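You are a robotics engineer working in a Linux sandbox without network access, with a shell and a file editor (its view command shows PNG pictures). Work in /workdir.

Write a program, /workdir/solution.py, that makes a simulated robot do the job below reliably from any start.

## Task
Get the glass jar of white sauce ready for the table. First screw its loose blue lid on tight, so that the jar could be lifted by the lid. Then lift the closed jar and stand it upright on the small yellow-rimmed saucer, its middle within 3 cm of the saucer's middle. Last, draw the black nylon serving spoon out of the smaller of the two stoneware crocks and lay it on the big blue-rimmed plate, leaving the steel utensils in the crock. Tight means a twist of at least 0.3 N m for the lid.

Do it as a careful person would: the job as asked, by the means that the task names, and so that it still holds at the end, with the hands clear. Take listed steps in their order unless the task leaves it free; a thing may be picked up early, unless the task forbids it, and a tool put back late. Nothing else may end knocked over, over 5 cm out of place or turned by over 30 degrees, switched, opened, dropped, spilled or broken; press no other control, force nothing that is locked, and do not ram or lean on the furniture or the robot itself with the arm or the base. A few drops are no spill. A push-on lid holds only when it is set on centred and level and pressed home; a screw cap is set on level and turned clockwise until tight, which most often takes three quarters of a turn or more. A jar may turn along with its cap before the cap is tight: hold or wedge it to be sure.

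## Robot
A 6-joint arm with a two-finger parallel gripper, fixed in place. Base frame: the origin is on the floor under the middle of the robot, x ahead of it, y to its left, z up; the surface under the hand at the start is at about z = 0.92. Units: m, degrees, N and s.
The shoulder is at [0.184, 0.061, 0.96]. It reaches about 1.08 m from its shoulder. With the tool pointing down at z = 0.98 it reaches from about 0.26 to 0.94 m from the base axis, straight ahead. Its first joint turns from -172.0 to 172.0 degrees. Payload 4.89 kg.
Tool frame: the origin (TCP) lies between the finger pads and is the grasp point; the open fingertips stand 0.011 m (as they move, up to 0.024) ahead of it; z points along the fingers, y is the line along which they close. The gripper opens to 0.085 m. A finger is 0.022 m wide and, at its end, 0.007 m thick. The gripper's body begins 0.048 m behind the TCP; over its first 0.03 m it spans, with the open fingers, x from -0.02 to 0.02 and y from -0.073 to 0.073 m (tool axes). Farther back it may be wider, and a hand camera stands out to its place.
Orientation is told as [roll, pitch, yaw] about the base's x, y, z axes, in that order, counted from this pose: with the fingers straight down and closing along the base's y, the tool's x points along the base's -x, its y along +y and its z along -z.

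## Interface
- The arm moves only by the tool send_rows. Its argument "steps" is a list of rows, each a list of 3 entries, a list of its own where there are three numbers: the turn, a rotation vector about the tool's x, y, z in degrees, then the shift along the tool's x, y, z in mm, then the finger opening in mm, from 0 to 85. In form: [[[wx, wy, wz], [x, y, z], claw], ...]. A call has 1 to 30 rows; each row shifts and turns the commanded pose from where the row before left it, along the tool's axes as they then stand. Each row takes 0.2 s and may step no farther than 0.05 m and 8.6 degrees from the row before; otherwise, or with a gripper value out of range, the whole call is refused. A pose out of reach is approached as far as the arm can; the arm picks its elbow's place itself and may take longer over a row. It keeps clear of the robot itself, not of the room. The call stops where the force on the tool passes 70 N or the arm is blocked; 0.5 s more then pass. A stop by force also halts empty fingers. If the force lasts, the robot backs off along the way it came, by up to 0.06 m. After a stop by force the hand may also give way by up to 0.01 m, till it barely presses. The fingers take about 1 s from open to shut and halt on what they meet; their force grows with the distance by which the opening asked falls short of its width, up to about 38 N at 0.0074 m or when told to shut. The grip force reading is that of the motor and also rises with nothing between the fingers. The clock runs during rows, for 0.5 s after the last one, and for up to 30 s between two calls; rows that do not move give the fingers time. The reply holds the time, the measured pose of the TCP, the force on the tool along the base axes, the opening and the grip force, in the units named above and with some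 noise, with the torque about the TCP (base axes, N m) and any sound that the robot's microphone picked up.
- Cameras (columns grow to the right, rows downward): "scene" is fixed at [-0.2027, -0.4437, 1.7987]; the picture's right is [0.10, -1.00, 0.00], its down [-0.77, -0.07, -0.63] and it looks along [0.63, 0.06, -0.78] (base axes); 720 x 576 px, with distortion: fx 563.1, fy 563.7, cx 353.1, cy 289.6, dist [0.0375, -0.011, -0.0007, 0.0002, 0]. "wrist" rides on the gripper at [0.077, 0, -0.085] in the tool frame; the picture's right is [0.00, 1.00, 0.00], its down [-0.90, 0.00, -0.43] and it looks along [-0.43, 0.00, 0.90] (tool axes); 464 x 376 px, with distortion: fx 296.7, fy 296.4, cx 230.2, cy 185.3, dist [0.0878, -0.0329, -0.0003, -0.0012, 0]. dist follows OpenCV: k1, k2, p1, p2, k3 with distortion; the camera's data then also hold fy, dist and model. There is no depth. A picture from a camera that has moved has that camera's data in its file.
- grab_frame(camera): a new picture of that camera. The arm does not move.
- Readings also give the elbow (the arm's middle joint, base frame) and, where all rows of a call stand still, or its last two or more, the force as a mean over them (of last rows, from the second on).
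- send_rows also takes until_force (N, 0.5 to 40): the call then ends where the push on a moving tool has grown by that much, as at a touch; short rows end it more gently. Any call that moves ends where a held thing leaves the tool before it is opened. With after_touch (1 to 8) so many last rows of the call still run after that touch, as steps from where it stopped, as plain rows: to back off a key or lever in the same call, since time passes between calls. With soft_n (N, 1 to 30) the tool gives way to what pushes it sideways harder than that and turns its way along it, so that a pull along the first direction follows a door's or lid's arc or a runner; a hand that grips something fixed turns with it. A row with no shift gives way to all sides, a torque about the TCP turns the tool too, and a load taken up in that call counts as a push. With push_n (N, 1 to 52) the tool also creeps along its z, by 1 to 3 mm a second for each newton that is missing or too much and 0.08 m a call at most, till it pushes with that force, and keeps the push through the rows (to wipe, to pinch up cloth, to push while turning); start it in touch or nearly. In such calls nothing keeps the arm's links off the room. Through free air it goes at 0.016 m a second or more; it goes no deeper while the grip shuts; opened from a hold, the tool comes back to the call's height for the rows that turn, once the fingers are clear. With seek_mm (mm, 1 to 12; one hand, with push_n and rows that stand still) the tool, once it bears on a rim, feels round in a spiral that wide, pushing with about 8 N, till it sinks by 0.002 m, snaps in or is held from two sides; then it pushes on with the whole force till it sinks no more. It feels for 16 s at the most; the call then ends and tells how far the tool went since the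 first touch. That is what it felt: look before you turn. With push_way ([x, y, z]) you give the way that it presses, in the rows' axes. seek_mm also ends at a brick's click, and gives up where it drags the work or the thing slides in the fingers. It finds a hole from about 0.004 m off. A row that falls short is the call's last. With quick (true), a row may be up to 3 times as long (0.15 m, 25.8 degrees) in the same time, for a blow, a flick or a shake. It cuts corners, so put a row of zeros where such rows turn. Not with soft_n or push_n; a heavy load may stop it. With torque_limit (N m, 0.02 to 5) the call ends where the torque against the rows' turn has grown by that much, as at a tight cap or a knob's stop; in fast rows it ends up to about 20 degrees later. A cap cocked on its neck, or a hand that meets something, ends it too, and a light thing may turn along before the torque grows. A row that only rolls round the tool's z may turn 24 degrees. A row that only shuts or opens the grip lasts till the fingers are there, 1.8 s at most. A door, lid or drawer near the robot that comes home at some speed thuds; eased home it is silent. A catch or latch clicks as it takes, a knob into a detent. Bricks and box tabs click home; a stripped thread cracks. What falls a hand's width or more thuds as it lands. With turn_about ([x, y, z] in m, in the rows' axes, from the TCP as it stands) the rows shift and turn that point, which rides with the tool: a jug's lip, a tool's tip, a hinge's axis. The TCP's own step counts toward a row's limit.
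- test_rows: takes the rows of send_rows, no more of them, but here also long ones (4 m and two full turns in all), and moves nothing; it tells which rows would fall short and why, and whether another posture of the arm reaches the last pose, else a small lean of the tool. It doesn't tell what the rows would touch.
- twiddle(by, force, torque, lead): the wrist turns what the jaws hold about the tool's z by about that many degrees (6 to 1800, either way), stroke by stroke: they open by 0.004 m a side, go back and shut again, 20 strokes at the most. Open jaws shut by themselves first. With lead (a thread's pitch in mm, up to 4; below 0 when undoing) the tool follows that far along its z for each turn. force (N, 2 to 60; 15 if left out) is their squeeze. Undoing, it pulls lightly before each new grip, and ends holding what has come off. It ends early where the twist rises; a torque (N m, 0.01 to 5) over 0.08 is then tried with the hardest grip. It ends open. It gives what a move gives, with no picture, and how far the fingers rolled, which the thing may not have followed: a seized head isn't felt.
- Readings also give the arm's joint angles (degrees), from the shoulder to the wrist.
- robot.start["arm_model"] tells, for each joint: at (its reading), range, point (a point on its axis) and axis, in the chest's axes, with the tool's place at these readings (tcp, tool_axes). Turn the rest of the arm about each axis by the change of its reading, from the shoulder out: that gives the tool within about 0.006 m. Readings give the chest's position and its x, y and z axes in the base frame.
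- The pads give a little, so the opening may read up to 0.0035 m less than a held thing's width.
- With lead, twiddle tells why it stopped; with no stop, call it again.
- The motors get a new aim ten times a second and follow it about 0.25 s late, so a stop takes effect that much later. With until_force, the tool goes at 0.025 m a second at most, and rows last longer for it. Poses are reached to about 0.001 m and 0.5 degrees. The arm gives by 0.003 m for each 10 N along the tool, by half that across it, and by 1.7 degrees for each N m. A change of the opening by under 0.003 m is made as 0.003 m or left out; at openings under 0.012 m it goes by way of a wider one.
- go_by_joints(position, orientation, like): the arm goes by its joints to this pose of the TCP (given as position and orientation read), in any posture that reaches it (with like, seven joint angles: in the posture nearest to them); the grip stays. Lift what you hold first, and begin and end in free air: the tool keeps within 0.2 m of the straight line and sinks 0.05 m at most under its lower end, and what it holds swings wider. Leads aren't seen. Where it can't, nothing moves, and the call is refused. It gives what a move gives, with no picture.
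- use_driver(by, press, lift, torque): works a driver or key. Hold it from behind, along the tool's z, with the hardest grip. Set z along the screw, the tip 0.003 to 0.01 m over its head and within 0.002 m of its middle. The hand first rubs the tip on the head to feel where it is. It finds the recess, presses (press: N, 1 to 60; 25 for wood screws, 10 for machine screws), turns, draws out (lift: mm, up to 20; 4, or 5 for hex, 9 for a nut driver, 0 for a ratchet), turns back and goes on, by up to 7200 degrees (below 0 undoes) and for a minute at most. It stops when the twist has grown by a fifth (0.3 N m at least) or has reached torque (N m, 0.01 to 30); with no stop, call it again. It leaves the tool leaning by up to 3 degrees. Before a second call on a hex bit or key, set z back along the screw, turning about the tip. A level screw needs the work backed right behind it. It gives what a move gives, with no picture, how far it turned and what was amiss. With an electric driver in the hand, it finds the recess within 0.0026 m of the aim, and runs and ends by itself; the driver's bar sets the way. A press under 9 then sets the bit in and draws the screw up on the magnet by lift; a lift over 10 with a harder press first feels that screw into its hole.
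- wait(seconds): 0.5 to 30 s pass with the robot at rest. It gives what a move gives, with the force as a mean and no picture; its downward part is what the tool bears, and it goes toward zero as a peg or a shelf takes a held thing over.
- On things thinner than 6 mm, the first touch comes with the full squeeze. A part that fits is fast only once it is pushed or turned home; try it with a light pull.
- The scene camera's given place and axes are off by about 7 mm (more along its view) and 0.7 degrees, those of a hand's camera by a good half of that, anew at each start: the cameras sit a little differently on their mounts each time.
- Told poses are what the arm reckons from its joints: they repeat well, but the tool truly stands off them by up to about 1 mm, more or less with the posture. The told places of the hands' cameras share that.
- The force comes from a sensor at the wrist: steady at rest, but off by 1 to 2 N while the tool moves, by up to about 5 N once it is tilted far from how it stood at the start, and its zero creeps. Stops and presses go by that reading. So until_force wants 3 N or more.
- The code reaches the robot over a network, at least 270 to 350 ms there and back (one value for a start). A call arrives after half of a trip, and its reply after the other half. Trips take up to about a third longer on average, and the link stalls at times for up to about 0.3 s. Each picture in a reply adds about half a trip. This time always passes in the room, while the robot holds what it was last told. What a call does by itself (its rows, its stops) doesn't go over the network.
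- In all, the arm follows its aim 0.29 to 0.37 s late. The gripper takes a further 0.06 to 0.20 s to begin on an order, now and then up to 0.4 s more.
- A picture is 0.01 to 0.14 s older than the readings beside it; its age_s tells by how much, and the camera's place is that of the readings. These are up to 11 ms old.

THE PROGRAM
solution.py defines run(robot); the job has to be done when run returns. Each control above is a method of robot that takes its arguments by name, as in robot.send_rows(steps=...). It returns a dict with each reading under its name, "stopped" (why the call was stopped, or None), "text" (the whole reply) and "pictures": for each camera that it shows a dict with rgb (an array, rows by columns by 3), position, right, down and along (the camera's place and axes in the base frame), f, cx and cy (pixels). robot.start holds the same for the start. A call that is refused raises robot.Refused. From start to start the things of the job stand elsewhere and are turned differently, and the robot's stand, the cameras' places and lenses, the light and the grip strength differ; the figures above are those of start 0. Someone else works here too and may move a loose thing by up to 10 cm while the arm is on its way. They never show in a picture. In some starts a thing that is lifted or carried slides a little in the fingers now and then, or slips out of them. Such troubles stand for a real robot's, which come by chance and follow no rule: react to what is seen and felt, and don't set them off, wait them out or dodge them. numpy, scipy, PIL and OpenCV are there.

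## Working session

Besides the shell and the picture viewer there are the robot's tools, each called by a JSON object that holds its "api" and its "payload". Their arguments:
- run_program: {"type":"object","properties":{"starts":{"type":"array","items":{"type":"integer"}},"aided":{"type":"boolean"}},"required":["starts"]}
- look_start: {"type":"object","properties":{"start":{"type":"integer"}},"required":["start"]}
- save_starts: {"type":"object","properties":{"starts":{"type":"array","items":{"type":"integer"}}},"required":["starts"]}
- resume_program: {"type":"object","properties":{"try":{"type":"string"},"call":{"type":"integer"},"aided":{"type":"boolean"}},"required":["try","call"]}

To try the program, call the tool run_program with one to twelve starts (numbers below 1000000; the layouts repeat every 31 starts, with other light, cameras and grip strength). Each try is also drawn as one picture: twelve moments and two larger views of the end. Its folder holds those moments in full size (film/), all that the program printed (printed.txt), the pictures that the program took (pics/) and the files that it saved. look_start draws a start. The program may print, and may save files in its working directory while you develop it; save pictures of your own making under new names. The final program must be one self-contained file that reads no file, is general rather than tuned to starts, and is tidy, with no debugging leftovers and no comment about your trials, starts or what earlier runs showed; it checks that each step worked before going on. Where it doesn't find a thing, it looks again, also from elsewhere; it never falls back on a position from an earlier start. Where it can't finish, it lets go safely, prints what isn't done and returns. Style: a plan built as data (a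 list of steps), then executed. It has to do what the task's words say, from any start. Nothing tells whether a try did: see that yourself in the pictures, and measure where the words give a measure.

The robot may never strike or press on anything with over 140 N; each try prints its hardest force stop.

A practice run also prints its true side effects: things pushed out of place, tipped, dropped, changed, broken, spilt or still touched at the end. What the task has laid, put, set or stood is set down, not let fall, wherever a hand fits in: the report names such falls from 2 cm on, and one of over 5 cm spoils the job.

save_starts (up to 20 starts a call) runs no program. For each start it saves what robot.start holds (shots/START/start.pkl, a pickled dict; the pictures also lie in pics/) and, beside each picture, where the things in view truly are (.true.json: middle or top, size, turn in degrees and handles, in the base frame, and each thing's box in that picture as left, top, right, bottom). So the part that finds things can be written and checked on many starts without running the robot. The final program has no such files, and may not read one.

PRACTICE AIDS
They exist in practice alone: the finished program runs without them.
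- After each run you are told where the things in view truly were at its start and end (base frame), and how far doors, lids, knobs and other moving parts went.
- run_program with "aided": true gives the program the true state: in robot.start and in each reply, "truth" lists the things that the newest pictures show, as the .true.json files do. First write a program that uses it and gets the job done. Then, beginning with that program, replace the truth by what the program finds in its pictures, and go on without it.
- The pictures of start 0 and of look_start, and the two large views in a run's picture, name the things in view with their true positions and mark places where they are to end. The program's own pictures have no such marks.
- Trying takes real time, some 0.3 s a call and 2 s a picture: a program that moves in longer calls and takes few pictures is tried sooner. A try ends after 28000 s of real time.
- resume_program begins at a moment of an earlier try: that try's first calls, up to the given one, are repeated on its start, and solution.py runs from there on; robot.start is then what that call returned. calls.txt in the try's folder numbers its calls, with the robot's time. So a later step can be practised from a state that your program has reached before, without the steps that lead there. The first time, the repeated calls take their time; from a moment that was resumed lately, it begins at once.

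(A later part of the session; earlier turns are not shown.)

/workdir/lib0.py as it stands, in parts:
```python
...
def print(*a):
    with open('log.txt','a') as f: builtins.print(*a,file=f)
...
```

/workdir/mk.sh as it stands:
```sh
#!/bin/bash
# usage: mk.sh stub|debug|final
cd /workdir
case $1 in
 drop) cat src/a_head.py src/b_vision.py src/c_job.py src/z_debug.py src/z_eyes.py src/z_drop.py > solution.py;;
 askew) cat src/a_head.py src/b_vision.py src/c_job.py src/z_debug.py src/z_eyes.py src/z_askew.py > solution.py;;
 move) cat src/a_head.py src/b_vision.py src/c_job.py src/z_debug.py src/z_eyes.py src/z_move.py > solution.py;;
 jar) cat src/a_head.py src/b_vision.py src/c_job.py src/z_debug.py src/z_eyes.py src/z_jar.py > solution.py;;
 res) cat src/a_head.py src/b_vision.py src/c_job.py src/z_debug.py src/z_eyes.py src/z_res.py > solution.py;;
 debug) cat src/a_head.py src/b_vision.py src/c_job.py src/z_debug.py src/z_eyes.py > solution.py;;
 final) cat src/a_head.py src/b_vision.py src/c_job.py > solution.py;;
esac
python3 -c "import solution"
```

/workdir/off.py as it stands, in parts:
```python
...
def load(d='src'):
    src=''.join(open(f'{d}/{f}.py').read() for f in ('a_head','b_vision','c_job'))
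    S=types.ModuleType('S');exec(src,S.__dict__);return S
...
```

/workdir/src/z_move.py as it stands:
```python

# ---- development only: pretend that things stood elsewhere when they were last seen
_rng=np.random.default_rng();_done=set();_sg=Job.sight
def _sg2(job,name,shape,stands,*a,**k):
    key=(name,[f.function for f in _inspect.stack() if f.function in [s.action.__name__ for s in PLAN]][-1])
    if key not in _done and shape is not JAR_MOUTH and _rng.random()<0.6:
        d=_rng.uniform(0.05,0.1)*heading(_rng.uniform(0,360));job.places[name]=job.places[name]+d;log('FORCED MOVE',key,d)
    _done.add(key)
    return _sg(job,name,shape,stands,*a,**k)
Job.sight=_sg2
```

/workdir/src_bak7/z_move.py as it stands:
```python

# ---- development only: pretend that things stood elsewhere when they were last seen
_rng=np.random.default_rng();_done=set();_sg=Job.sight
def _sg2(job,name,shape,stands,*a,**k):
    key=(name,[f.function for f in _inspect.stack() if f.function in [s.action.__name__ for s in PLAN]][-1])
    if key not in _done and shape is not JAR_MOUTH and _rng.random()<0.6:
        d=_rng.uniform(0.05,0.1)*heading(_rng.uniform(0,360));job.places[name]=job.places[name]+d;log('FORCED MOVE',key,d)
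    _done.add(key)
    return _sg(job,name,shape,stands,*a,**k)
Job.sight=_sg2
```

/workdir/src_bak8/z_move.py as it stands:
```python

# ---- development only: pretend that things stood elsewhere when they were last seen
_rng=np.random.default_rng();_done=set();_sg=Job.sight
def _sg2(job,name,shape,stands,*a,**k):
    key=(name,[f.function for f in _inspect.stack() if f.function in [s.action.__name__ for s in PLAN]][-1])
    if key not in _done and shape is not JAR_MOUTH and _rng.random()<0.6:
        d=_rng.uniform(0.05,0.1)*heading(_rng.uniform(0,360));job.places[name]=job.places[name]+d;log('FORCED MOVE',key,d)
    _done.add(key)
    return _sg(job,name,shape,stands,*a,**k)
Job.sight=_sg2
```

```bash
cd /workdir && rm -rf src_bak9 && cp -r src src_bak9 && ./mk.sh final && cp solution.py final_v7.py && awk 'length>120{print FNR": "length}' solution.py; diff final_v6.py final_v7.py
```

```text
976c976,977
<         `stands` gives the options for looking at a place. The result is the last picture.
---
>         `stands` gives the options for looking at a place. The result is the last picture. What the hand
>         holds may hide the thing from there: then it is enough to have just seen it from the side, unmoved.
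979c980
<         place = self.where(name, shape)
---
>         place, unmoved = self.where(name, shape), False
985c986
<                 self.places[name] = found
---
>                 unmoved, self.places[name] = gap(found, self.places[name]) < within, found
988a990,991
>             elif unmoved and self.held:
>                 return view
```

{"api": "run_program", "payload": {"starts": [524,525,526,527,528,529,530,531,532,533,534,535]}}

```text
start 524: the program ran to its end; ended at 616 s after 624 calls; force stops 0; side effects: none; picture: runs/081_start524/film.png
truly, at the start (base frame, m): jar of pasta sauce middle [0.566, -0.429, 0.999], turned -145.0 degrees; saucer middle [0.306, -0.661, 0.929], turned -93.0 degrees; serving spoon middle [0.579, -0.661, 1.077], turned -130.0 degrees; dinner plate middle [0.426, -0.239, 0.932], turned 120.0 degrees; lid middle [0.206, -0.359, 0.927], turned 135.0 degrees
truly, at the end (base frame, m): jar of pasta sauce middle [0.554, -0.403, 0.999], turned -144.0 degrees; saucer middle [0.306, -0.661, 0.929], turned -93.0 degrees; serving spoon middle [0.578, -0.661, 1.077], turned -131.0 degrees; dinner plate middle [0.426, -0.239, 0.932], turned 120.0 degrees; slotted turner middle [0.557, -0.623, 1.075], turned 138.0 degrees; slotted turner middle [0.706, -0.545, 1.091], turned -151.0 degrees; serving spoon middle [0.612, -0.62, 1.064], turned -3.0 degrees; spatula middle [0.749, -0.484, 1.069], turned 29.0 degrees; small stoneware crock middle [0.588, -0.631, 1.016], turned 135.0 degrees; big stoneware crock middle [0.734, -0.515, 1.023], turned 135.0 degrees; lid middle [0.576, -0.489, 0.927], turned -14.0 degrees; poppy mug middle [0.718, -0.556, 1.473], turned -133.0 degrees
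truly, parts that move: sink-side top drawer slides from 0 (shut) to 420 (open) mm: 0 at the start, 0 to 0 on the way, 0 at the end
screw the lid tight: the lid is not on the jar
have the lid lie top up: the lid is not where it was
have the lid lie top up: there is no clear way for the arm
have the lid lie top up: there is no clear way for the arm
have the lid lie top up: there is no clear way for the arm
Not done: have the lid lie top up; pick up the lid; set the lid on the jar; screw the lid tight; lift the jar; stand the jar on the saucer; check the jar on the saucer; take hold of the black spoon; draw the spoon out of the crock; have the spoon in the hand; lay the spoon on the plate; check the spoon on the plate.

start 525: the program ran to its end; ended at 316 s after 184 calls; force stops 0; side effects: none; picture: runs/081_start525/film.png
truly, at the start (base frame, m): jar of pasta sauce middle [0.293, -0.453, 0.999], turned -74.0 degrees; saucer middle [0.437, -0.734, 0.929], turned 65.0 degrees; serving spoon middle [0.685, -0.696, 1.077], turned -130.0 degrees; dinner plate middle [0.559, -0.353, 0.932], turned -120.0 degrees; lid middle [0.205, -0.502, 0.927], turned 135.0 degrees
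truly, at the end (base frame, m): jar of pasta sauce middle [0.438, -0.734, 1.006], turned -87.0 degrees; saucer middle [0.437, -0.734, 0.929], turned 65.0 degrees; serving spoon middle [0.532, -0.339, 0.948], turned -21.0 degrees; dinner plate middle [0.559, -0.353, 0.932], turned -120.0 degrees; slotted turner middle [0.671, -0.646, 1.073], turned 116.0 degrees; slotted turner middle [0.81, -0.575, 1.091], turned -153.0 degrees; spatula middle [0.855, -0.519, 1.07], turned 29.0 degrees; serving spoon middle [0.717, -0.654, 1.064], turned 0.0 degrees; big stoneware crock middle [0.84, -0.55, 1.023], turned 135.0 degrees; small stoneware crock middle [0.694, -0.666, 1.016], turned 135.0 degrees; lid middle [0.438, -0.734, 1.082], turned -145.0 degrees; poppy mug middle [0.824, -0.591, 1.473], turned -133.0 degrees; poppy mug middle [0.719, -0.697, 1.473], turned -135.0 degrees
Done: the closed jar stands on the saucer and the black spoon lies on the plate.

start 526: the program ran to its end; ended at 323 s after 217 calls; force stops 0; side effects: none; picture: runs/081_start526/film.png
truly, at the start (base frame, m): jar of pasta sauce middle [0.338, -0.447, 0.999], turned 111.0 degrees; saucer middle [0.032, -0.559, 0.93], turned 49.0 degrees; serving spoon middle [0.685, -0.626, 1.077], turned -130.0 degrees; dinner plate middle [0.431, -0.218, 0.932], turned -140.0 degrees
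truly, at the end (base frame, m): jar of pasta sauce middle [0.035, -0.558, 1.007], turned 56.0 degrees; saucer middle [0.032, -0.559, 0.93], turned 49.0 degrees; serving spoon middle [0.403, -0.207, 0.948], turned -27.0 degrees; dinner plate middle [0.431, -0.218, 0.932], turned -140.0 degrees; slotted turner middle [0.671, -0.575, 1.073], turned 116.0 degrees; serving spoon middle [0.717, -0.584, 1.064], turned 0.0 degrees; slotted turner middle [0.813, -0.511, 1.092], turned -150.0 degrees; spatula middle [0.855, -0.449, 1.07], turned 29.0 degrees; small stoneware crock middle [0.694, -0.595, 1.016], turned 135.0 degrees
stand the jar on the saucer: the held thing slipped out of the fingers
Done: the closed jar stands on the saucer and the black spoon lies on the plate.

start 527: the program ran to its end; ended at 433 s after 280 calls; force stops 0; side effects: none; picture: runs/081_start527/film.png
truly, at the start (base frame, m): jar of pasta sauce middle [0.452, -0.564, 0.999], turned 55.0 degrees; saucer middle [0.288, -0.747, 0.929], turned -70.0 degrees; serving spoon middle [0.614, -0.696, 1.077], turned -130.0 degrees; dinner plate middle [0.471, -0.221, 0.932], turned -176.0 degrees; lid middle [0.185, -0.452, 0.927], turned 135.0 degrees
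truly, at the end (base frame, m): jar of pasta sauce middle [0.289, -0.746, 1.006], turned 24.0 degrees; saucer middle [0.288, -0.747, 0.929], turned -70.0 degrees; serving spoon middle [0.439, -0.206, 0.948], turned -22.0 degrees; dinner plate middle [0.471, -0.221, 0.932], turned -176.0 degrees; spatula middle [0.785, -0.519, 1.07], turned 29.0 degrees; slotted turner middle [0.74, -0.577, 1.092], turned -153.0 degrees; slotted turner middle [0.6, -0.646, 1.073], turned 116.0 degrees; big stoneware crock middle [0.769, -0.55, 1.023], turned 135.0 degrees; serving spoon middle [0.645, -0.651, 1.064], turned 3.0 degrees
truly, parts that move: blind cord pull turns from -1 (shut) to 40 (open) degrees: 0 at the start, 0 to 0 on the way, 0 at the end; hot tap turns from 0 (shut) to 80 (open) degrees: 0 at the start, 0 to 0 on the way, 0 at the end
Done: the closed jar stands on the saucer and the black spoon lies on the plate.

start 528: the program ran to its end; ended at 404 s after 241 calls; force stops 0; side effects: none; picture: runs/081_start528/film.png
truly, at the start (base frame, m): jar of pasta sauce middle [0.487, -0.445, 0.999], turned 16.0 degrees; saucer middle [0.231, -0.539, 0.929], turned -92.0 degrees; serving spoon middle [0.685, -0.696, 1.077], turned -130.0 degrees; dinner plate middle [0.669, -0.208, 0.932], turned 135.0 degrees; lid middle [0.351, -0.356, 0.927], turned 135.0 degrees
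truly, at the end (base frame, m): saucer middle [0.231, -0.539, 0.929], turned -92.0 degrees; serving spoon middle [0.642, -0.203, 0.948], turned -4.0 degrees; dinner plate middle [0.669, -0.208, 0.932], turned 135.0 degrees; spatula middle [0.855, -0.519, 1.07], turned 29.0 degrees; slotted turner middle [0.812, -0.578, 1.092], turned -152.0 degrees; big stoneware crock middle [0.84, -0.55, 1.023], turned 135.0 degrees; slotted turner middle [0.671, -0.646, 1.073], turned 116.0 degrees; serving spoon middle [0.716, -0.651, 1.064], turned 2.0 degrees
set the lid on the jar: the lid has slid far up the fingers
screw the lid tight: the lid is stuck askew on the jar
Done: the closed jar stands on the saucer and the black spoon lies on the plate.

start 529: the program ran to its end; ended at 313 s after 214 calls; force stops 0; side effects: none; picture: runs/081_start529/film.png
truly, at the start (base frame, m): jar of pasta sauce middle [0.401, -0.542, 0.999], turned -15.0 degrees; saucer middle [0.162, -0.757, 0.93], turned 136.0 degrees; serving spoon middle [0.649, -0.661, 1.077], turned -130.0 degrees; dinner plate middle [0.508, -0.233, 0.932], turned -21.0 degrees; lid middle [0.156, -0.48, 0.927], turned 135.0 degrees
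truly, at the end (base frame, m): jar of pasta sauce middle [0.163, -0.756, 1.007], turned -53.0 degrees; serving spoon middle [0.483, -0.224, 0.948], turned -23.0 degrees; dinner plate middle [0.508, -0.233, 0.932], turned -21.0 degrees; spatula middle [0.82, -0.484, 1.07], turned 29.0 degrees; slotted turner middle [0.775, -0.54, 1.09], turned -152.0 degrees; slotted turner middle [0.635, -0.611, 1.073], turned 116.0 degrees; big stoneware crock middle [0.805, -0.515, 1.023], turned 135.0 degrees; serving spoon middle [0.682, -0.619, 1.064], turned -1.0 degrees; small stoneware crock middle [0.659, -0.631, 1.016], turned 135.0 degrees
truly, parts that move: blind cord pull turns from -1 (shut) to 40 (open) degrees: 0 at the start, 0 to 0 on the way, 0 at the end; hot tap turns from 0 (shut) to 80 (open) degrees: 0 at the start, 0 to 0 on the way, 0 at the end; tap spout turns from -45 (shut) to 45 (open) degrees: 0 at the start, 0 to 0 on the way, 0 at the end
Done: the closed jar stands on the saucer and the black spoon lies on the plate.

start 530: the program ran to its end; ended at 297 s after 187 calls; force stops 0; side effects: none; picture: runs/081_start530/film.png
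truly, at the start (base frame, m): jar of pasta sauce middle [0.333, -0.466, 0.999], turned -122.0 degrees; saucer middle [0.132, -0.674, 0.929], turned 73.0 degrees; serving spoon middle [0.614, -0.626, 1.077], turned -130.0 degrees; dinner plate middle [0.518, -0.199, 0.932], turned 51.0 degrees; lid middle [0.225, -0.341, 0.927], turned 135.0 degrees
truly, at the end (base frame, m): jar of pasta sauce middle [0.135, -0.673, 1.006], turned -159.0 degrees; saucer middle [0.132, -0.674, 0.929], turned 73.0 degrees; serving spoon middle [0.497, -0.177, 0.948], turned -27.0 degrees; dinner plate middle [0.518, -0.199, 0.932], turned 51.0 degrees; spatula middle [0.785, -0.449, 1.07], turned 29.0 degrees; slotted turner middle [0.74, -0.505, 1.091], turned -152.0 degrees; slotted turner middle [0.6, -0.575, 1.073], turned 116.0 degrees; big stoneware crock middle [0.769, -0.479, 1.023], turned 135.0 degrees; serving spoon middle [0.646, -0.583, 1.064], turned 0.0 degrees; small stoneware crock middle [0.624, -0.595, 1.016], turned 135.0 degrees
truly, parts that move: sink-side top drawer slides from 0 (shut) to 420 (open) mm: 0 at the start, 0 to 0 on the way, 0 at the end; blind cord pull turns from -1 (shut) to 40 (open) degrees: 0 at the start, 0 to 0 on the way, 0 at the end
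Done: the closed jar stands on the saucer and the black spoon lies on the plate.

start 531: the program ran to its end; ended at 322 s after 203 calls; force stops 0; side effects: none; picture: runs/081_start531/film.png
truly, at the start (base frame, m): jar of pasta sauce middle [0.371, -0.627, 0.999], turned -21.0 degrees; saucer middle [0.258, -0.781, 0.929], turned -124.0 degrees; serving spoon middle [0.685, -0.696, 1.077], turned -130.0 degrees; dinner plate middle [0.506, -0.397, 0.932], turned 62.0 degrees; lid middle [0.155, -0.552, 0.927], turned 135.0 degrees
truly, at the end (base frame, m): jar of pasta sauce middle [0.256, -0.782, 1.006], turned -46.0 degrees; saucer middle [0.258, -0.781, 0.929], turned -124.0 degrees; serving spoon middle [0.489, -0.367, 0.948], turned -61.0 degrees; dinner plate middle [0.506, -0.397, 0.932], turned 62.0 degrees; slotted turner middle [0.671, -0.646, 1.073], turned 116.0 degrees; serving spoon middle [0.717, -0.653, 1.064], turned 1.0 degrees; slotted turner middle [0.813, -0.58, 1.092], turned -151.0 degrees; small stoneware crock middle [0.694, -0.666, 1.016], turned 135.0 degrees; spatula middle [0.855, -0.519, 1.07], turned 29.0 degrees; big stoneware crock middle [0.84, -0.55, 1.023], turned 135.0 degrees; poppy mug middle [0.719, -0.697, 1.473], turned -135.0 degrees; poppy mug middle [0.824, -0.591, 1.473], turned -133.0 degrees
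Done: the closed jar stands on the saucer and the black spoon lies on the plate.

start 532: the program ran to its end; ended at 315 s after 186 calls; force stops 0; side effects: none; picture: runs/081_start532/film.png
truly, at the start (base frame, m): jar of pasta sauce middle [0.485, -0.597, 0.999], turned 127.0 degrees; saucer middle [0.236, -0.683, 0.929], turned 176.0 degrees; serving spoon middle [0.685, -0.696, 1.077], turned -130.0 degrees; dinner plate middle [0.591, -0.27, 0.932], turned -164.0 degrees; lid middle [0.257, -0.45, 0.927], turned 135.0 degrees
truly, at the end (base frame, m): jar of pasta sauce middle [0.236, -0.684, 1.006], turned 92.0 degrees; saucer middle [0.236, -0.683, 0.929], turned 176.0 degrees; serving spoon middle [0.572, -0.241, 0.948], turned -28.0 degrees; dinner plate middle [0.591, -0.27, 0.932], turned -164.0 degrees; spatula middle [0.855, -0.519, 1.07], turned 29.0 degrees; slotted turner middle [0.809, -0.573, 1.09], turned -154.0 degrees; slotted turner middle [0.671, -0.646, 1.073], turned 116.0 degrees; big stoneware crock middle [0.84, -0.55, 1.023], turned 135.0 degrees; serving spoon middle [0.717, -0.653, 1.064], turned 0.0 degrees; small stoneware crock middle [0.694, -0.666, 1.016], turned 135.0 degrees; poppy mug middle [0.824, -0.591, 1.473], turned -133.0 degrees
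Done: the closed jar stands on the saucer and the black spoon lies on the plate.

start 533: the program ran to its end; ended at 291 s after 169 calls; force stops 0; side effects: none; picture: runs/081_start533/film.png
truly, at the start (base frame, m): jar of pasta sauce middle [0.453, -0.373, 0.999], turned -92.0 degrees; saucer middle [0.185, -0.516, 0.929], turned -61.0 degrees; serving spoon middle [0.685, -0.626, 1.077], turned -130.0 degrees; dinner plate middle [0.544, -0.137, 0.932], turned 133.0 degrees; lid middle [0.277, -0.359, 0.927], turned 135.0 degrees
truly, at the end (base frame, m): jar of pasta sauce middle [0.185, -0.515, 1.006], turned -139.0 degrees; saucer middle [0.185, -0.516, 0.929], turned -61.0 degrees; serving spoon middle [0.512, -0.128, 0.948], turned -11.0 degrees; dinner plate middle [0.544, -0.137, 0.932], turned 133.0 degrees; spatula middle [0.855, -0.449, 1.07], turned 29.0 degrees; slotted turner middle [0.809, -0.503, 1.092], turned -155.0 degrees; big stoneware crock middle [0.84, -0.479, 1.023], turned 135.0 degrees; slotted turner middle [0.671, -0.575, 1.073], turned 116.0 degrees
Done: the closed jar stands on the saucer and the black spoon lies on the plate.

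start 534: the program ran to its end; ended at 370 s after 222 calls; force stops 0; side effects: none; picture: runs/081_start534/film.png
truly, at the start (base frame, m): jar of pasta sauce middle [0.418, -0.441, 0.999], turned 106.0 degrees; saucer middle [0.392, -0.617, 0.929], turned 49.0 degrees; serving spoon middle [0.649, -0.59, 1.077], turned -130.0 degrees; dinner plate middle [0.643, -0.092, 0.932], turned 135.0 degrees; lid middle [0.325, -0.24, 0.927], turned 135.0 degrees; slotted turner middle [0.635, -0.541, 1.073], turned 117.0 degrees; serving spoon middle [0.683, -0.549, 1.064], turned -1.0 degrees
truly, at the end (base frame, m): jar of pasta sauce middle [0.392, -0.618, 1.006], turned 68.0 degrees; serving spoon middle [0.599, -0.084, 0.948], turned -10.0 degrees; dinner plate middle [0.643, -0.092, 0.932], turned 135.0 degrees; spatula middle [0.82, -0.413, 1.069], turned 29.0 degrees; slotted turner middle [0.777, -0.473, 1.092], turned -151.0 degrees; big stoneware crock middle [0.805, -0.444, 1.023], turned 135.0 degrees; slotted turner middle [0.638, -0.539, 1.073], turned 115.0 degrees
truly, parts that move: hot tap turns from 0 (shut) to 80 (open) degrees: 0 at the start, 0 to 0 on the way, 0 at the end
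lay the spoon on the plate: the held thing slipped out of the fingers
have the spoon in the hand: the fingers did not get hold of the spoon
Done: the closed jar stands on the saucer and the black spoon lies on the plate.

start 535: the program ran to its end; ended at 298 s after 188 calls; force stops 0; side effects: none; picture: runs/081_start535/film.png
truly, at the start (base frame, m): jar of pasta sauce middle [0.317, -0.489, 0.999], turned 5.0 degrees; saucer middle [0.048, -0.564, 0.929], turned -95.0 degrees; serving spoon middle [0.614, -0.626, 1.077], turned -130.0 degrees; dinner plate middle [0.576, -0.16, 0.932], turned 135.0 degrees; lid middle [0.257, -0.308, 0.927], turned 135.0 degrees; slotted turner middle [0.6, -0.576, 1.073], turned 117.0 degrees; serving spoon middle [0.647, -0.585, 1.064], turned -1.0 degrees
truly, at the end (base frame, m): jar of pasta sauce middle [0.047, -0.564, 1.006], turned -37.0 degrees; saucer middle [0.048, -0.564, 0.929], turned -95.0 degrees; serving spoon middle [0.55, -0.148, 0.948], turned -23.0 degrees; dinner plate middle [0.576, -0.16, 0.932], turned 135.0 degrees; spatula middle [0.784, -0.449, 1.07], turned 29.0 degrees; slotted turner middle [0.743, -0.511, 1.092], turned -150.0 degrees; big stoneware crock middle [0.769, -0.479, 1.023], turned 135.0 degrees; slotted turner middle [0.6, -0.576, 1.073], turned 116.0 degrees; serving spoon middle [0.647, -0.584, 1.064], turned -1.0 degrees; small stoneware crock middle [0.624, -0.596, 1.016], turned 135.0 degrees; coral pattern mug middle [0.864, -0.411, 1.473], turned -134.0 degrees
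truly, parts that move: blind cord pull turns from -1 (shut) to 40 (open) degrees: 0 at the start, 0 to 0 on the way, 0 at the end
Done: the closed jar stands on the saucer and the black spoon lies on the plate.
```

View /workdir/runs/081_start524/film.png

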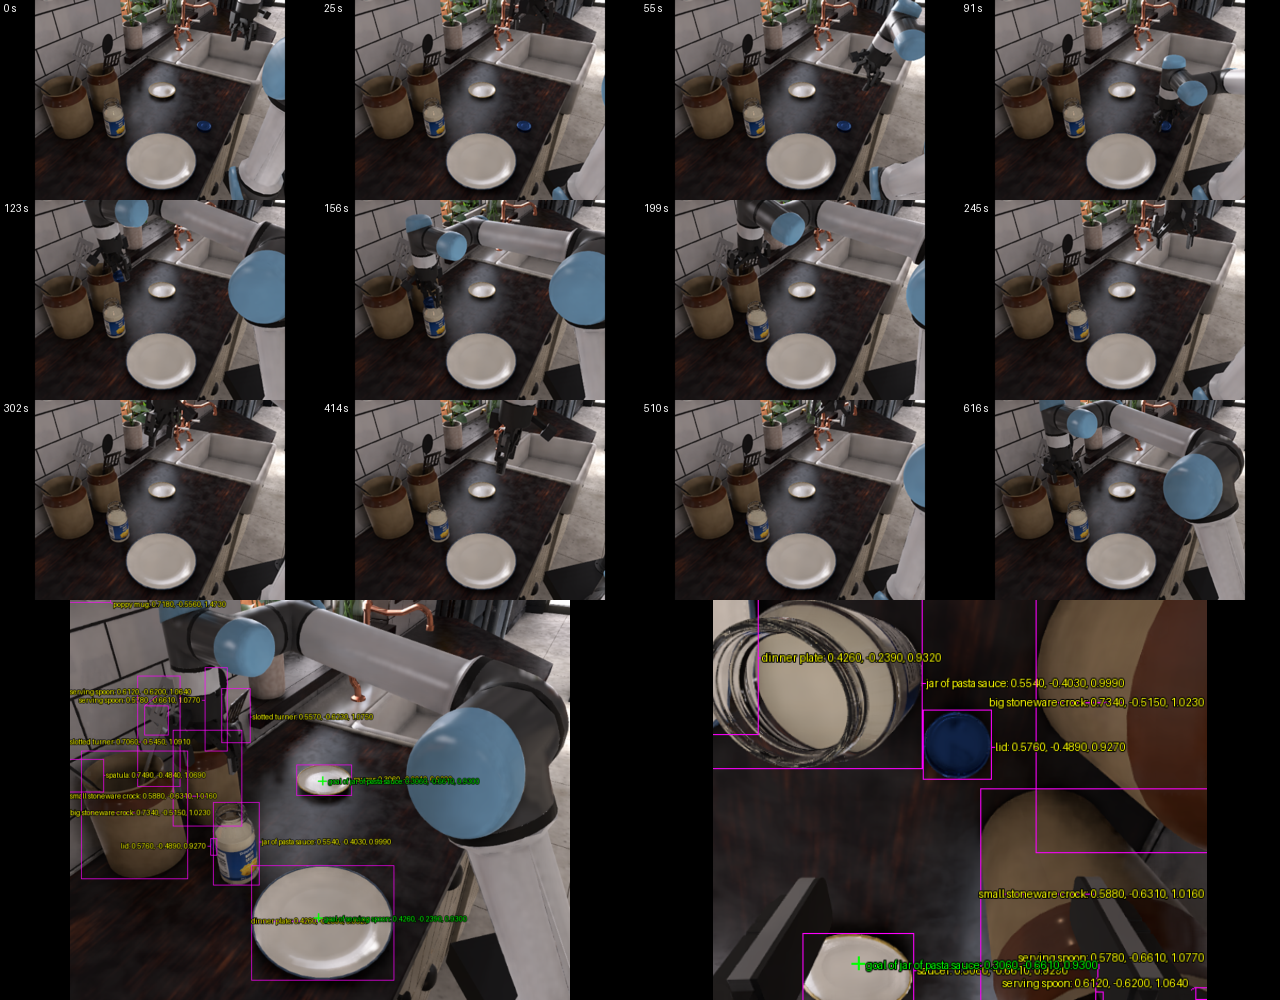

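```bash
cd /workdir && cat > pm.py <<'EOF'
import sys,glob
from PIL import Image,ImageDraw
run,a,b=sys.argv[1],int(sys.argv[2]),int(sys.argv[3]);cols=int(sys.argv[4]) if len(sys.argv)>4 else 4
fs=sorted(glob.glob(f'/workdir/runs/{run}/pics/*wrist.png'))[a:b]
W=1800//cols if cols>4 else 400;H=W*376//464
im=Image.new('RGB',(W*cols,H*((len(fs)+cols-1)//cols)))
for i,f in enumerate(fs):
    p=Image.open(f).convert('RGB').resize((W,H));ImageDraw.Draw(p).text((5,5),f.split('/')[-1][:-10]+f' #{a+i}',fill=(255,255,0));im.paste(p,(W*(i%cols),H*(i//cols)))
im.save('/workdir/v/pm.png')
EOF
python3 pm.py 081_start524 11 29 6; grep -v test_rows runs/081_start524/calls.txt | sed -n 20,110p | tr '\n' ';'
```

```text
61 62.7 s grab_frame;63 67.7 s send_rows;64 68.0 s grab_frame;65 70.5 s send_rows;67 73.2 s send_rows;68 76.2 s send_rows;69 77.5 s send_rows;70 79.7 s send_rows;71 81.0 s send_rows;73 84.2 s send_rows;74 84.6 s grab_frame;75 86.1 s send_rows;76 89.1 s send_rows;77 91.4 s send_rows;78 95.0 s send_rows;82 110.3 s send_rows;83 113.7 s send_rows;84 114.0 s grab_frame;90 122.8 s send_rows;91 123.2 s grab_frame;97 132.4 s send_rows;98 132.8 s grab_frame;99 134.9 s send_rows;100 135.3 s grab_frame;101 137.2 s send_rows;102 140.6 s send_rows;103 141.0 s grab_frame;104 142.6 s send_rows;105 144.6 s send_rows;106 146.0 s send_rows;107 148.2 s send_rows;108 149.6 s send_rows;109 151.6 s send_rows;110 153.0 s send_rows;111 155.7 s send_rows;112 156.1 s grab_frame;113 158.1 s send_rows;114 159.8 s send_rows;117 164.6 s send_rows;118 165.0 s grab_frame;120 167.6 s send_rows;121 167.9 s grab_frame;125 177.0 s send_rows;126 177.3 s grab_frame;131 183.8 s send_rows;132 184.2 s grab_frame;137 190.4 s send_rows;138 190.8 s grab_frame;140 198.7 s send_rows;141 199.1 s grab_frame;143 202.7 s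 send_rows;144 203.1 s grab_frame;146 206.0 s send_rows;147 206.4 s grab_frame;172 218.8 s send_rows;173 219.1 s grab_frame;181 224.6 s send_rows;182 225.0 s grab_frame;184 228.1 s send_rows;185 228.5 s grab_frame;187 232.6 s send_rows;188 232.9 s grab_frame;190 236.5 s send_rows;191 236.9 s grab_frame;204 244.3 s send_rows;205 244.6 s grab_frame;252 268.4 s send_rows;253 268.7 s grab_frame;305 292.7 s send_rows;306 293.0 s grab_frame;314 298.6 s send_rows;315 298.9 s grab_frame;317 302.3 s send_rows;318 302.6 s grab_frame;320 306.1 s send_rows;321 306.4 s grab_frame;323 309.8 s send_rows;324 310.1 s grab_frame;326 314.8 s send_rows;327 315.2 s grab_frame;329 318.1 s send_rows;330 318.5 s grab_frame;350 329.3 s send_rows;351 329.6 s grab_frame;359 335.3 s send_rows;360 335.7 s grab_frame;362 338.9 s send_rows;363 339.2 s grab_frame;367 347.5 s send_rows;368 347.9 s grab_frame;369 349.4 s send_rows;
```

View /workdir/v/pm.png

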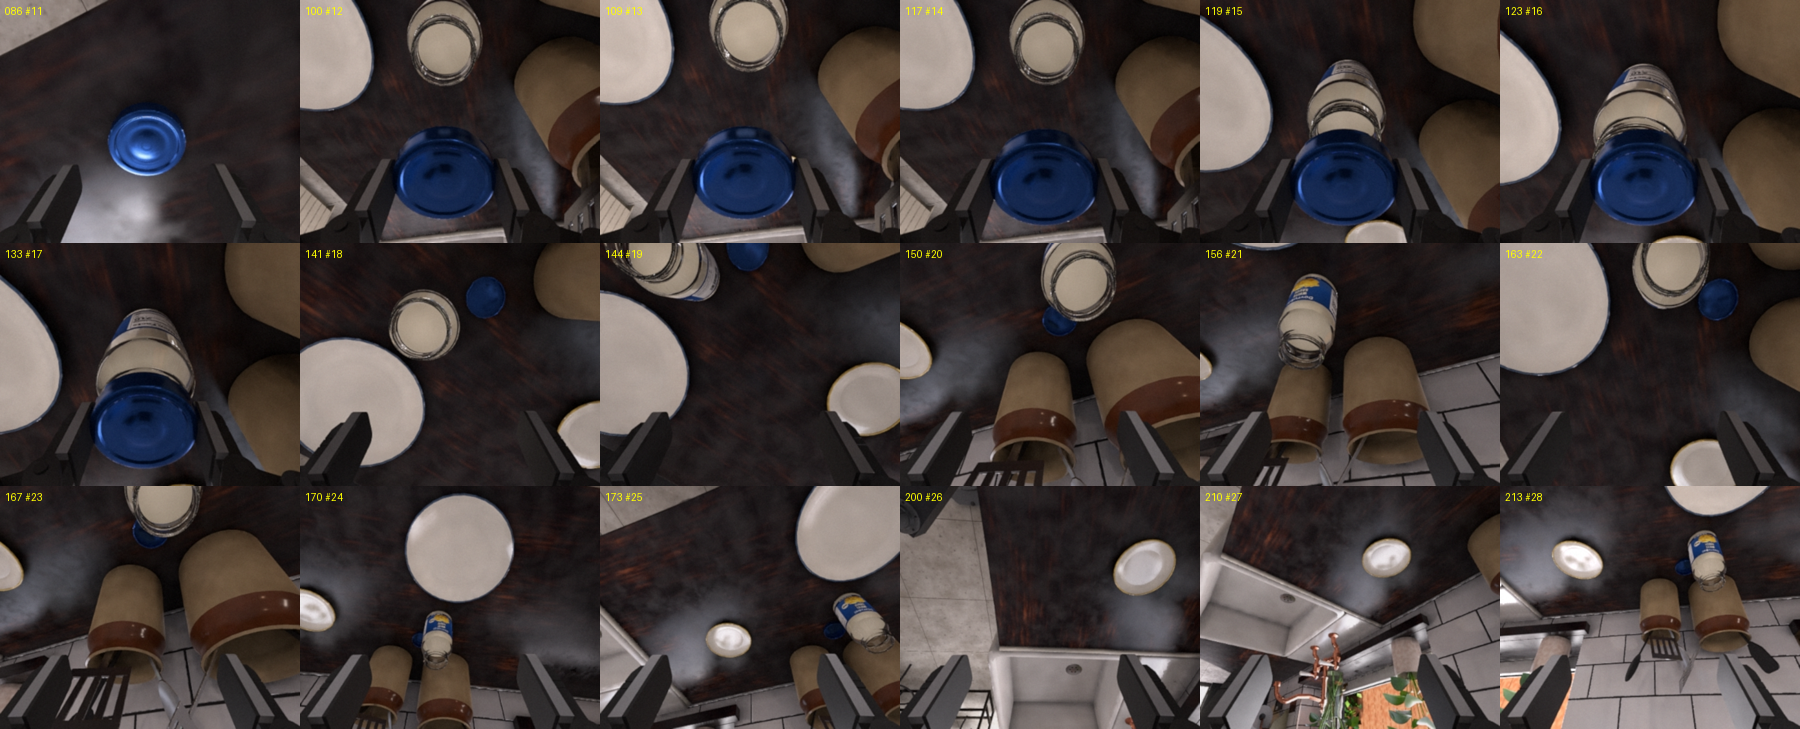

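```bash
cd /workdir && ./mk.sh debug && echo 'PLAN=PLAN[:6];TRIES=1' >> solution.py && cat src/z_eyes.py lg.sh
```

```text
import json as _json, inspect as _inspect
TRUE={}
def _note(r):
    seen={}
    for t in r.get('truth') or []: seen.setdefault(t['name'],t)
    for n,t in seen.items():
        if n=='serving spoon' and max(t['size'])<0.33: continue
        if n in TRUE and np.linalg.norm(np.subtract(TRUE[n]['centre'],t['centre']))>0.003: log('     moved',n,TRUE[n]['centre'],t['centre'],t['yaw'],t['tilt'])
        TRUE[n]=t
    return seen
def _look(s,load=()):
    if not TRUE: _note(s.robot.start)
    r=s.robot.grab_frame(camera='wrist');seen=_note(r)
    st=[f.function for f in _inspect.stack()[1:5]];log('  look',st[:3])
    with open('looks.jsonl','a') as f: f.write(_json.dumps(dict(pos=list(map(float,r['pictures']['wrist']['position'])),stack=st,truth=dict(TRUE),seen=list(seen),p=list(s.arm.pose.p),R=s.arm.pose.R.tolist(),width=s.arm.width,load=np.array(load).tolist(),mount=list(s.mount)))+'\n')
    return View(r['pictures']['wrist'],s,s.arm.pose,np.vstack([hand_balls(s.arm.width)[:-2],*load]))
Camera.look=_look
_NAMES={LID:'lid',LID_ON_JAR:'lid',JAR:'jar of pasta sauce',JAR_MOUTH:'jar of pasta sauce',SAUCER:'saucer',PLATE:'dinner plate'}
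_SH={v:k for k,v in globals().items() if isinstance(v,Shape)}
_score=[0]
_lk=likeness
def likeness(*a,**k):
    s=_lk(*a,**k);_score.append(s.max());return s
def _err(shape,p):
    t=TRUE.get(_NAMES.get(shape))
    return '' if t is None or p is None else 'err %s'%(1000*(p-at(t['centre'],0)))[:2].round(1)
def _spy(name):
    f=globals()[name]
    def g(shape,*a,**k):
        p=f(shape,*a,**k);log('     ',name,_SH[shape],'%.2f'%_score[-1],None if p is None else p[:2].round(4),_err(shape,p));return p
    globals()[name]=g
_spy('locate');_spy('find_thing')
_fc=find_crocks
def find_crocks(*a):
    r=_fc(*a);log('      crocks',np.round(_score[-2:],2),{k:v[:2].round(3).tolist() for k,v in r.items()});return r
_lh=lid_in_hand
def lid_in_hand(v,depth=None):
    h=_lh(v,depth);t=TRUE.get('lid')
    if h is None: log('      hold none');return h
    log('      hold %.2f'%_score[-1],(1000*h).round(1),'' if t is None else 'err %s'%(1000*(h+[0,0,0.007]-v.hand.R.T@(t['centre']-v.hand.p))).round(1));return h
_cal=Camera.calibrate
def _cal2(s,*a):
    p=_cal(s,*a);log('      mount',(1000*s.mount[:3]).round(1),np.degrees(s.mount[3:]).round(2),_err(LID,p));return p
Camera.calibrate=_cal2
_rs=refit_spoon
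def refit_spoon(*a,**k):
    r=_rs(*a,**k);log('      spoon %.2f'%r[0],r[1].p.round(3),r[1].R[:,0].round(2),r[1].R[:,1].round(2));return r
def _sperr(sp):
    t=TRUE.get('serving spoon')
    if sp is None or t is None: return str(t and t['centre'])
    m=along_spoon(sp);return '%s %d err %.0f %.0f %s'%(m[:2].round(3),bearing(sp.R[:,0]),1000*gap(m,t['centre']),wrapped(bearing(sp.R[:,0])-t['yaw']),t['centre'])
_fl=find_spoon_on_counter
def find_spoon_on_counter(*a):
    r=_fl(*a);log('      lying %.2f'%r[0],_sperr(r[1]));return r
_fp=find_spoon_on_plate
def find_spoon_on_plate(*a):
    r=_fp(*a);log('      onplate',r is not None,_sperr(r));return r
sed -E "s/stopped in row [0-9]*: the force on the tool changed.*/TOUCH/; s/_call //; s/np.float64//; s/\{\} //; s/jar of pasta sauce/jar/g" "$1" | grep -v "^  cpu" | cut -c1-${2:-170}
```

{"api": "run_program", "payload": {"starts": [524], "aided": true}}

```text
start 524: the program ran to its end; ended at 362 s after 197 calls; force stops 0; side effects: none; picture: runs/082_start524/film.png
truly, at the start (base frame, m): jar of pasta sauce middle [0.566, -0.429, 0.999], turned -145.0 degrees; saucer middle [0.306, -0.661, 0.929], turned -93.0 degrees; serving spoon middle [0.579, -0.661, 1.077], turned -130.0 degrees; dinner plate middle [0.426, -0.239, 0.932], turned 120.0 degrees; lid middle [0.206, -0.359, 0.927], turned 135.0 degrees
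truly, at the end (base frame, m): jar of pasta sauce middle [0.566, -0.432, 0.999], turned -163.0 degrees; saucer middle [0.306, -0.661, 0.929], turned -93.0 degrees; dinner plate middle [0.426, -0.239, 0.932], turned 120.0 degrees; lid middle [0.566, -0.432, 1.075], turned 135.0 degrees; slotted turner middle [0.564, -0.611, 1.073], turned 117.0 degrees; slotted turner middle [0.708, -0.547, 1.092], turned -149.0 degrees; spatula middle [0.749, -0.484, 1.07], turned 29.0 degrees; serving spoon middle [0.612, -0.62, 1.064], turned -1.0 degrees; big stoneware crock middle [0.734, -0.515, 1.023], turned 135.0 degrees; small stoneware crock middle [0.588, -0.631, 1.016], turned 135.0 degrees; poppy mug middle [0.718, -0.556, 1.473], turned -133.0 degrees
truly, parts that move: sink-side top drawer slides from 0 (shut) to 420 (open) mm: 0 at the start, 0 to 0 on the way, 0 at the end
Done: the closed jar stands on the saucer and the black spoon lies on the plate.
```

```bash
cd /workdir && ./lg.sh runs/082_start524/log.txt 170 | awk '/STEP set the lid/{f=1} /STEP screw/{n++} f&&n<1' ; python3 pm.py 082_start524 11 23 6; ./lg.sh runs/082_start524/log.txt 170 | grep "mount\|find_thing\|crocks"
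```

```text
STEP set the lid on the jar
    30 t 109.9 p [0.4601, -0.4511, 1.3105] F [-0.2, 0.3, 0.5] Tz 0.01 w 0.0596 21.1 j7 74.5
    12 t 113.3 p [0.5322, -0.4524, 1.1812] F [0.1, 0.6, 1.5] Tz 0.0 w 0.0591 20.1 j7 96.2
    approach option 25 of 36 cpu 7.2
     moved lid [0.206, -0.359, 0.927] [0.533, -0.451, 1.181] 58.0 10
  look ['sight', 'set_lid_on_jar', 'g']
      locate JAR 0.69 [ 0.5528 -0.4341] err [-13.2  -5.1]
    15 t 122.5 p [0.5179, -0.4562, 1.1802] F [0.1, 0.0, 0.4] Tz 0.02 w 0.0591 19.8 j7 95.0
    approach option 18 of 36 cpu 2.7
     moved lid [0.533, -0.451, 1.181] [0.519, -0.455, 1.18] 58.0 10
  look ['sight', 'set_lid_on_jar', 'g']
      locate JAR_MOUTH 0.79 [ 0.5642 -0.4287] err [-1.8  0.3]
    15 t 132.3 p [0.5294, -0.4506, 1.1811] F [-0.2, 0.8, 1.4] Tz 0.03 w 0.0591 20.6 j7 96.1
    approach option 18 of 36 cpu 3.2
     moved lid [0.519, -0.455, 1.18] [0.531, -0.45, 1.181] 58.0 10
  look ['sight', 'set_lid_on_jar', 'g']
      locate JAR_MOUTH 0.75 [ 0.5636 -0.4293] err [-2.4 -0.3]
      hold 0.78 [-0.2 -0.8 -5.8] err [-1.9 -1.1  1.4]
    4 t 134.9 p [0.5642, -0.4299, 1.1274] F [0.3, -0.8, 0.7] Tz 0.01 w 0.0591 20.8 j7 96.0
     moved lid [0.531, -0.45, 1.181] [0.566, -0.428, 1.127] 58.0 0
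  look ['confirm', 'set_lid_on_jar', 'g']
      locate JAR 0.84 [ 0.567  -0.4273] err [1.  1.7]
    3 t 137.1 p [0.5661, -0.4344, 1.1155] F [-0.1, 0.2, 0.3] Tz 0.0 w 0.0591 20.1 j7 95.9
    {'until_force': 4} 22 t 140.5 p [0.566, -0.4341, 1.0966] F [0.1, 0.1, 1.2] Tz 0.02 w 0.0591 20.4 j7 95.9 TOUCH
     moved lid [0.566, -0.428, 1.127] [0.568, -0.433, 1.096] 58.0 0
  look ['set_lid_on_jar', 'g', 'run']
      hold 0.79 [-0.2 -0.6 -6. ] err [-2.5 -0.8  0.4]
    2 t 142.6 p [0.5646, -0.4298, 1.1003] F [-0.1, -0.5, 0.5] Tz 0.0 w 0.0591 20.6 j7 96.1
    {'until_force': 4} 15 t 146.1 p [0.5649, -0.4297, 1.0779] F [1.3, 0.4, 1.0] Tz 0.01 w 0.0591 20.0 j7 96.1 TOUCH
     moved lid [0.568, -0.433, 1.096] [0.566, -0.428, 1.077] 58.0 0
  look ['set_lid_on_jar', 'g', 'run']
      hold 0.78 [-0.5 -1.2 -6. ] err [-2.3 -0.3  0.1]
    1 t 148.6 p [0.5649, -0.4297, 1.0779] F [0.4, 0.5, 0.6] Tz 0.01 w 0.0851 0.1 j7 96.1
    4 t 150.4 p [0.5649, -0.4296, 1.1295] F [0.0, -0.2, -0.6] Tz -0.02 w 0.0851 0.0 j7 96.1
      crocks [0.68 0.52] {'crock': [0.59, -0.632], 'big crock': [0.736, -0.514]}
      find_thing PLATE 0.81 [ 0.4252 -0.2414] err [-0.8 -2.4]
      find_thing SAUCER 0.87 [ 0.3059 -0.668 ] err [-0.1 -7. ]
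      find_thing JAR 0.82 [ 0.567  -0.4303] err [ 1.  -1.3]
      find_thing LID 0.80 [ 0.205  -0.3658] err [-1.  -6.8]
      mount [ 3.1 -5.7  5.9] [ 0.07 -0.25  0.36] err [-1.3 -0.7]
      crocks [0.68 0.51] {'crock': [0.586, -0.628], 'big crock': [0.73, -0.512]}
```

View /workdir/v/pm.png

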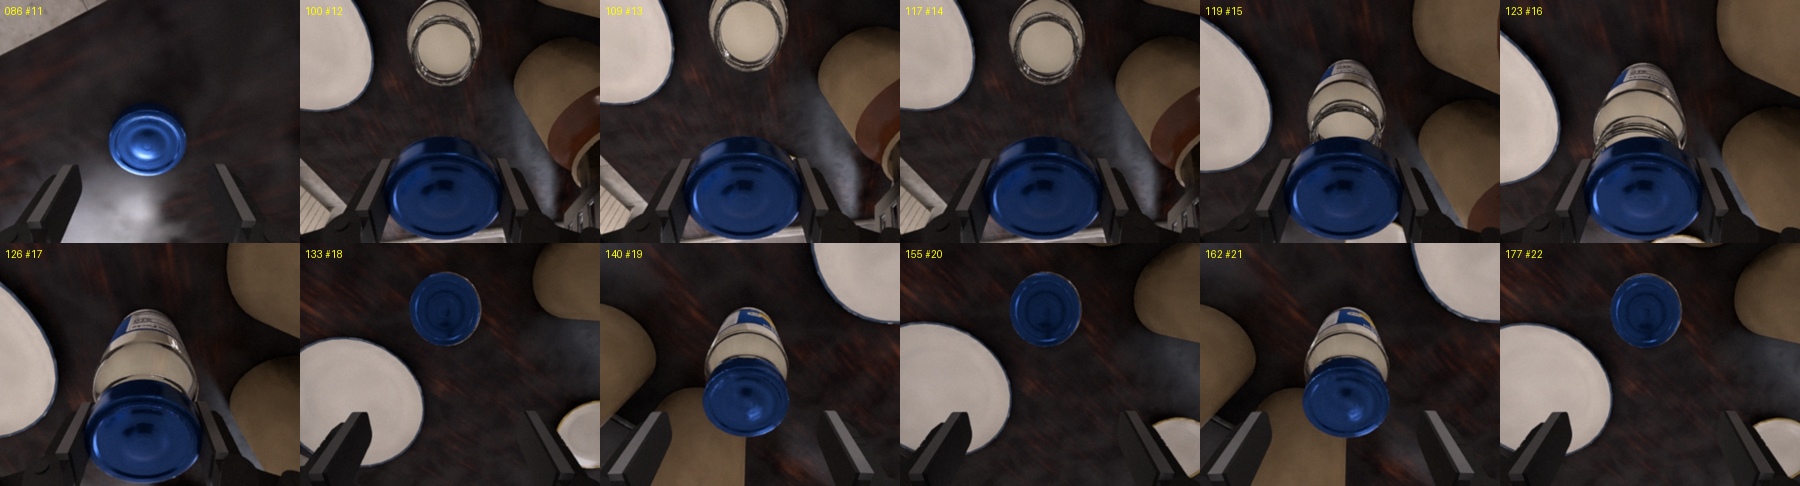

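```bash
cd /workdir && cat > solution.py <<'EOF'
def run(robot):
    r=robot.start
    print({k:r.get(k) for k in ('time','position','orientation','force','ft_torque','gripper_width','stopped')})
    r=robot.grab_frame(camera='wrist')
    for t in r['truth']:
        if t['name'] in ('lid','jar of pasta sauce'): print(t['name'],t['centre'],t.get('yaw'),t.get('tilt'))
EOF
python3 - <<'EOF'
import json,numpy as np
for n in (100,109,117,119,123,133):
    d=json.load(open(f'/workdir/runs/081_start524/pics/{n:03d}_wrist.json'));print(n,d['position'],d['along'])
EOF
```

```text
100 [0.608, -0.4043, 1.2487] [-0.4956, -0.3051, -0.8132]
109 [0.5936, -0.4072, 1.2487] [-0.4936, -0.3079, -0.8134]
117 [0.6053, -0.4023, 1.2492] [-0.4937, -0.308, -0.8133]
119 [0.6282, -0.3902, 1.2101] [-0.3665, -0.2239, -0.9032]
123 [0.631, -0.3939, 1.1792] [-0.3671, -0.2231, -0.903]
133 [0.6283, -0.3878, 1.1698] [-0.3647, -0.2275, -0.9029]
```

{"api": "resume_program", "payload": {"try": "081_start524", "call": 102, "aided": true}}

```text
start 524: the program ran to its end; ended at 141 s after 1 calls; force stops 0; side effects: pasta sauce jar is still touched; pasta sauce jar/cap is still touched; picture: runs/083_start524/film.png
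truly, at the start (base frame, m): jar of pasta sauce middle [0.566, -0.429, 0.999], turned -145.0 degrees; saucer middle [0.306, -0.661, 0.929], turned -93.0 degrees; serving spoon middle [0.579, -0.661, 1.077], turned -130.0 degrees; dinner plate middle [0.426, -0.239, 0.932], turned 120.0 degrees; lid middle [0.206, -0.359, 0.927], turned 135.0 degrees
truly, at the end (base frame, m): jar of pasta sauce middle [0.566, -0.429, 0.999], turned -145.0 degrees; saucer middle [0.306, -0.661, 0.929], turned -93.0 degrees; dinner plate middle [0.426, -0.239, 0.932], turned 120.0 degrees; lid middle [0.568, -0.433, 1.087], turned 58.0 degrees; slotted turner middle [0.564, -0.611, 1.073], turned 117.0 degrees; slotted turner middle [0.708, -0.547, 1.092], turned -149.0 degrees; serving spoon middle [0.612, -0.62, 1.064], turned -1.0 degrees; spatula middle [0.749, -0.484, 1.07], turned 29.0 degrees; big stoneware crock middle [0.734, -0.515, 1.023], turned 135.0 degrees; small stoneware crock middle [0.588, -0.631, 1.016], turned 135.0 degrees; poppy mug middle [0.718, -0.556, 1.473], turned -133.0 degrees
truly, parts that move: sink-side top drawer slides from 0 (shut) to 420 (open) mm: 0 at the start, 0 to 0 on the way, 0 at the end
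{'time': 140.6, 'position': [0.5666, -0.4341, 1.0964], 'orientation': [-0.3, 0.1, -148.1], 'force': [0.4, -0.2, 0.9], 'ft_torque': [0.07, 0.11, 0.01], 'gripper_width': 0.0596, 'stopped': "stopped in row 13: the force on the tool changed by as much as was asked; the commanded pose now lies on the row's line, as far along as the tool got"}
jar of pasta sauce [0.566, -0.429, 0.999] -145.0 0
lid [0.568, -0.433, 1.087] 58.0 0
```

{"api": "resume_program", "payload": {"try": "081_start524", "call": 105, "aided": true}}

```text
start 524: the program ran to its end; ended at 145 s after 1 calls; force stops 0; side effects: pasta sauce jar/cap is still touched; picture: runs/084_start524/film.png
truly, at the start (base frame, m): jar of pasta sauce middle [0.566, -0.429, 0.999], turned -145.0 degrees; saucer middle [0.306, -0.661, 0.929], turned -93.0 degrees; serving spoon middle [0.579, -0.661, 1.077], turned -130.0 degrees; dinner plate middle [0.426, -0.239, 0.932], turned 120.0 degrees; lid middle [0.206, -0.359, 0.927], turned 135.0 degrees
truly, at the end (base frame, m): jar of pasta sauce middle [0.566, -0.429, 0.999], turned -145.0 degrees; saucer middle [0.306, -0.661, 0.929], turned -93.0 degrees; dinner plate middle [0.426, -0.239, 0.932], turned 120.0 degrees; lid middle [0.566, -0.43, 1.085], turned 58.0 degrees; slotted turner middle [0.564, -0.611, 1.073], turned 117.0 degrees; slotted turner middle [0.708, -0.547, 1.092], turned -149.0 degrees; serving spoon middle [0.612, -0.62, 1.064], turned -1.0 degrees; spatula middle [0.749, -0.484, 1.07], turned 29.0 degrees; big stoneware crock middle [0.734, -0.515, 1.023], turned 135.0 degrees; small stoneware crock middle [0.588, -0.631, 1.016], turned 135.0 degrees; poppy mug middle [0.718, -0.556, 1.473], turned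 -133.0 degrees
{'time': 144.6, 'position': [0.5648, -0.4309, 1.0943], 'orientation': [-0.3, 0.1, -148.1], 'force': [-0.2, 0.0, 0.9], 'ft_torque': [-0.01, -0.01, 0.04], 'gripper_width': 0.0596, 'stopped': "stopped in row 5: the force on the tool changed by as much as was asked; the commanded pose now lies on the row's line, as far along as the tool got"}
jar of pasta sauce [0.566, -0.429, 0.999] -145.0 0
lid [0.566, -0.43, 1.085] 58.0 0
```

{"api": "resume_program", "payload": {"try": "081_start524", "call": 109, "aided": true}}

```text
start 524: the program ran to its end; ended at 152 s after 1 calls; force stops 0; side effects: pasta sauce jar/cap is still touched; picture: runs/085_start524/film.png
truly, at the start (base frame, m): jar of pasta sauce middle [0.566, -0.429, 0.999], turned -145.0 degrees; saucer middle [0.306, -0.661, 0.929], turned -93.0 degrees; serving spoon middle [0.579, -0.661, 1.077], turned -130.0 degrees; dinner plate middle [0.426, -0.239, 0.932], turned 120.0 degrees; lid middle [0.206, -0.359, 0.927], turned 135.0 degrees
truly, at the end (base frame, m): jar of pasta sauce middle [0.566, -0.429, 0.999], turned -145.0 degrees; saucer middle [0.306, -0.661, 0.929], turned -93.0 degrees; dinner plate middle [0.426, -0.239, 0.932], turned 120.0 degrees; lid middle [0.565, -0.43, 1.085], turned 58.0 degrees; slotted turner middle [0.564, -0.611, 1.073], turned 117.0 degrees; slotted turner middle [0.708, -0.547, 1.092], turned -149.0 degrees; serving spoon middle [0.612, -0.62, 1.064], turned -1.0 degrees; spatula middle [0.749, -0.484, 1.07], turned 29.0 degrees; big stoneware crock middle [0.734, -0.515, 1.023], turned 135.0 degrees; small stoneware crock middle [0.588, -0.631, 1.016], turned 135.0 degrees; poppy mug middle [0.718, -0.556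, 1.473], turned -133.0 degrees
{'time': 151.6, 'position': [0.5638, -0.4311, 1.0943], 'orientation': [-0.1, 0.2, -148.1], 'force': [0.3, -0.1, 1.5], 'ft_torque': [0.01, 0.04, 0.0], 'gripper_width': 0.0596, 'stopped': "stopped in row 6: the force on the tool changed by as much as was asked; the commanded pose now lies on the row's line, as far along as the tool got"}
jar of pasta sauce [0.566, -0.429, 0.999] -145.0 0
lid [0.565, -0.43, 1.085] 58.0 0
```

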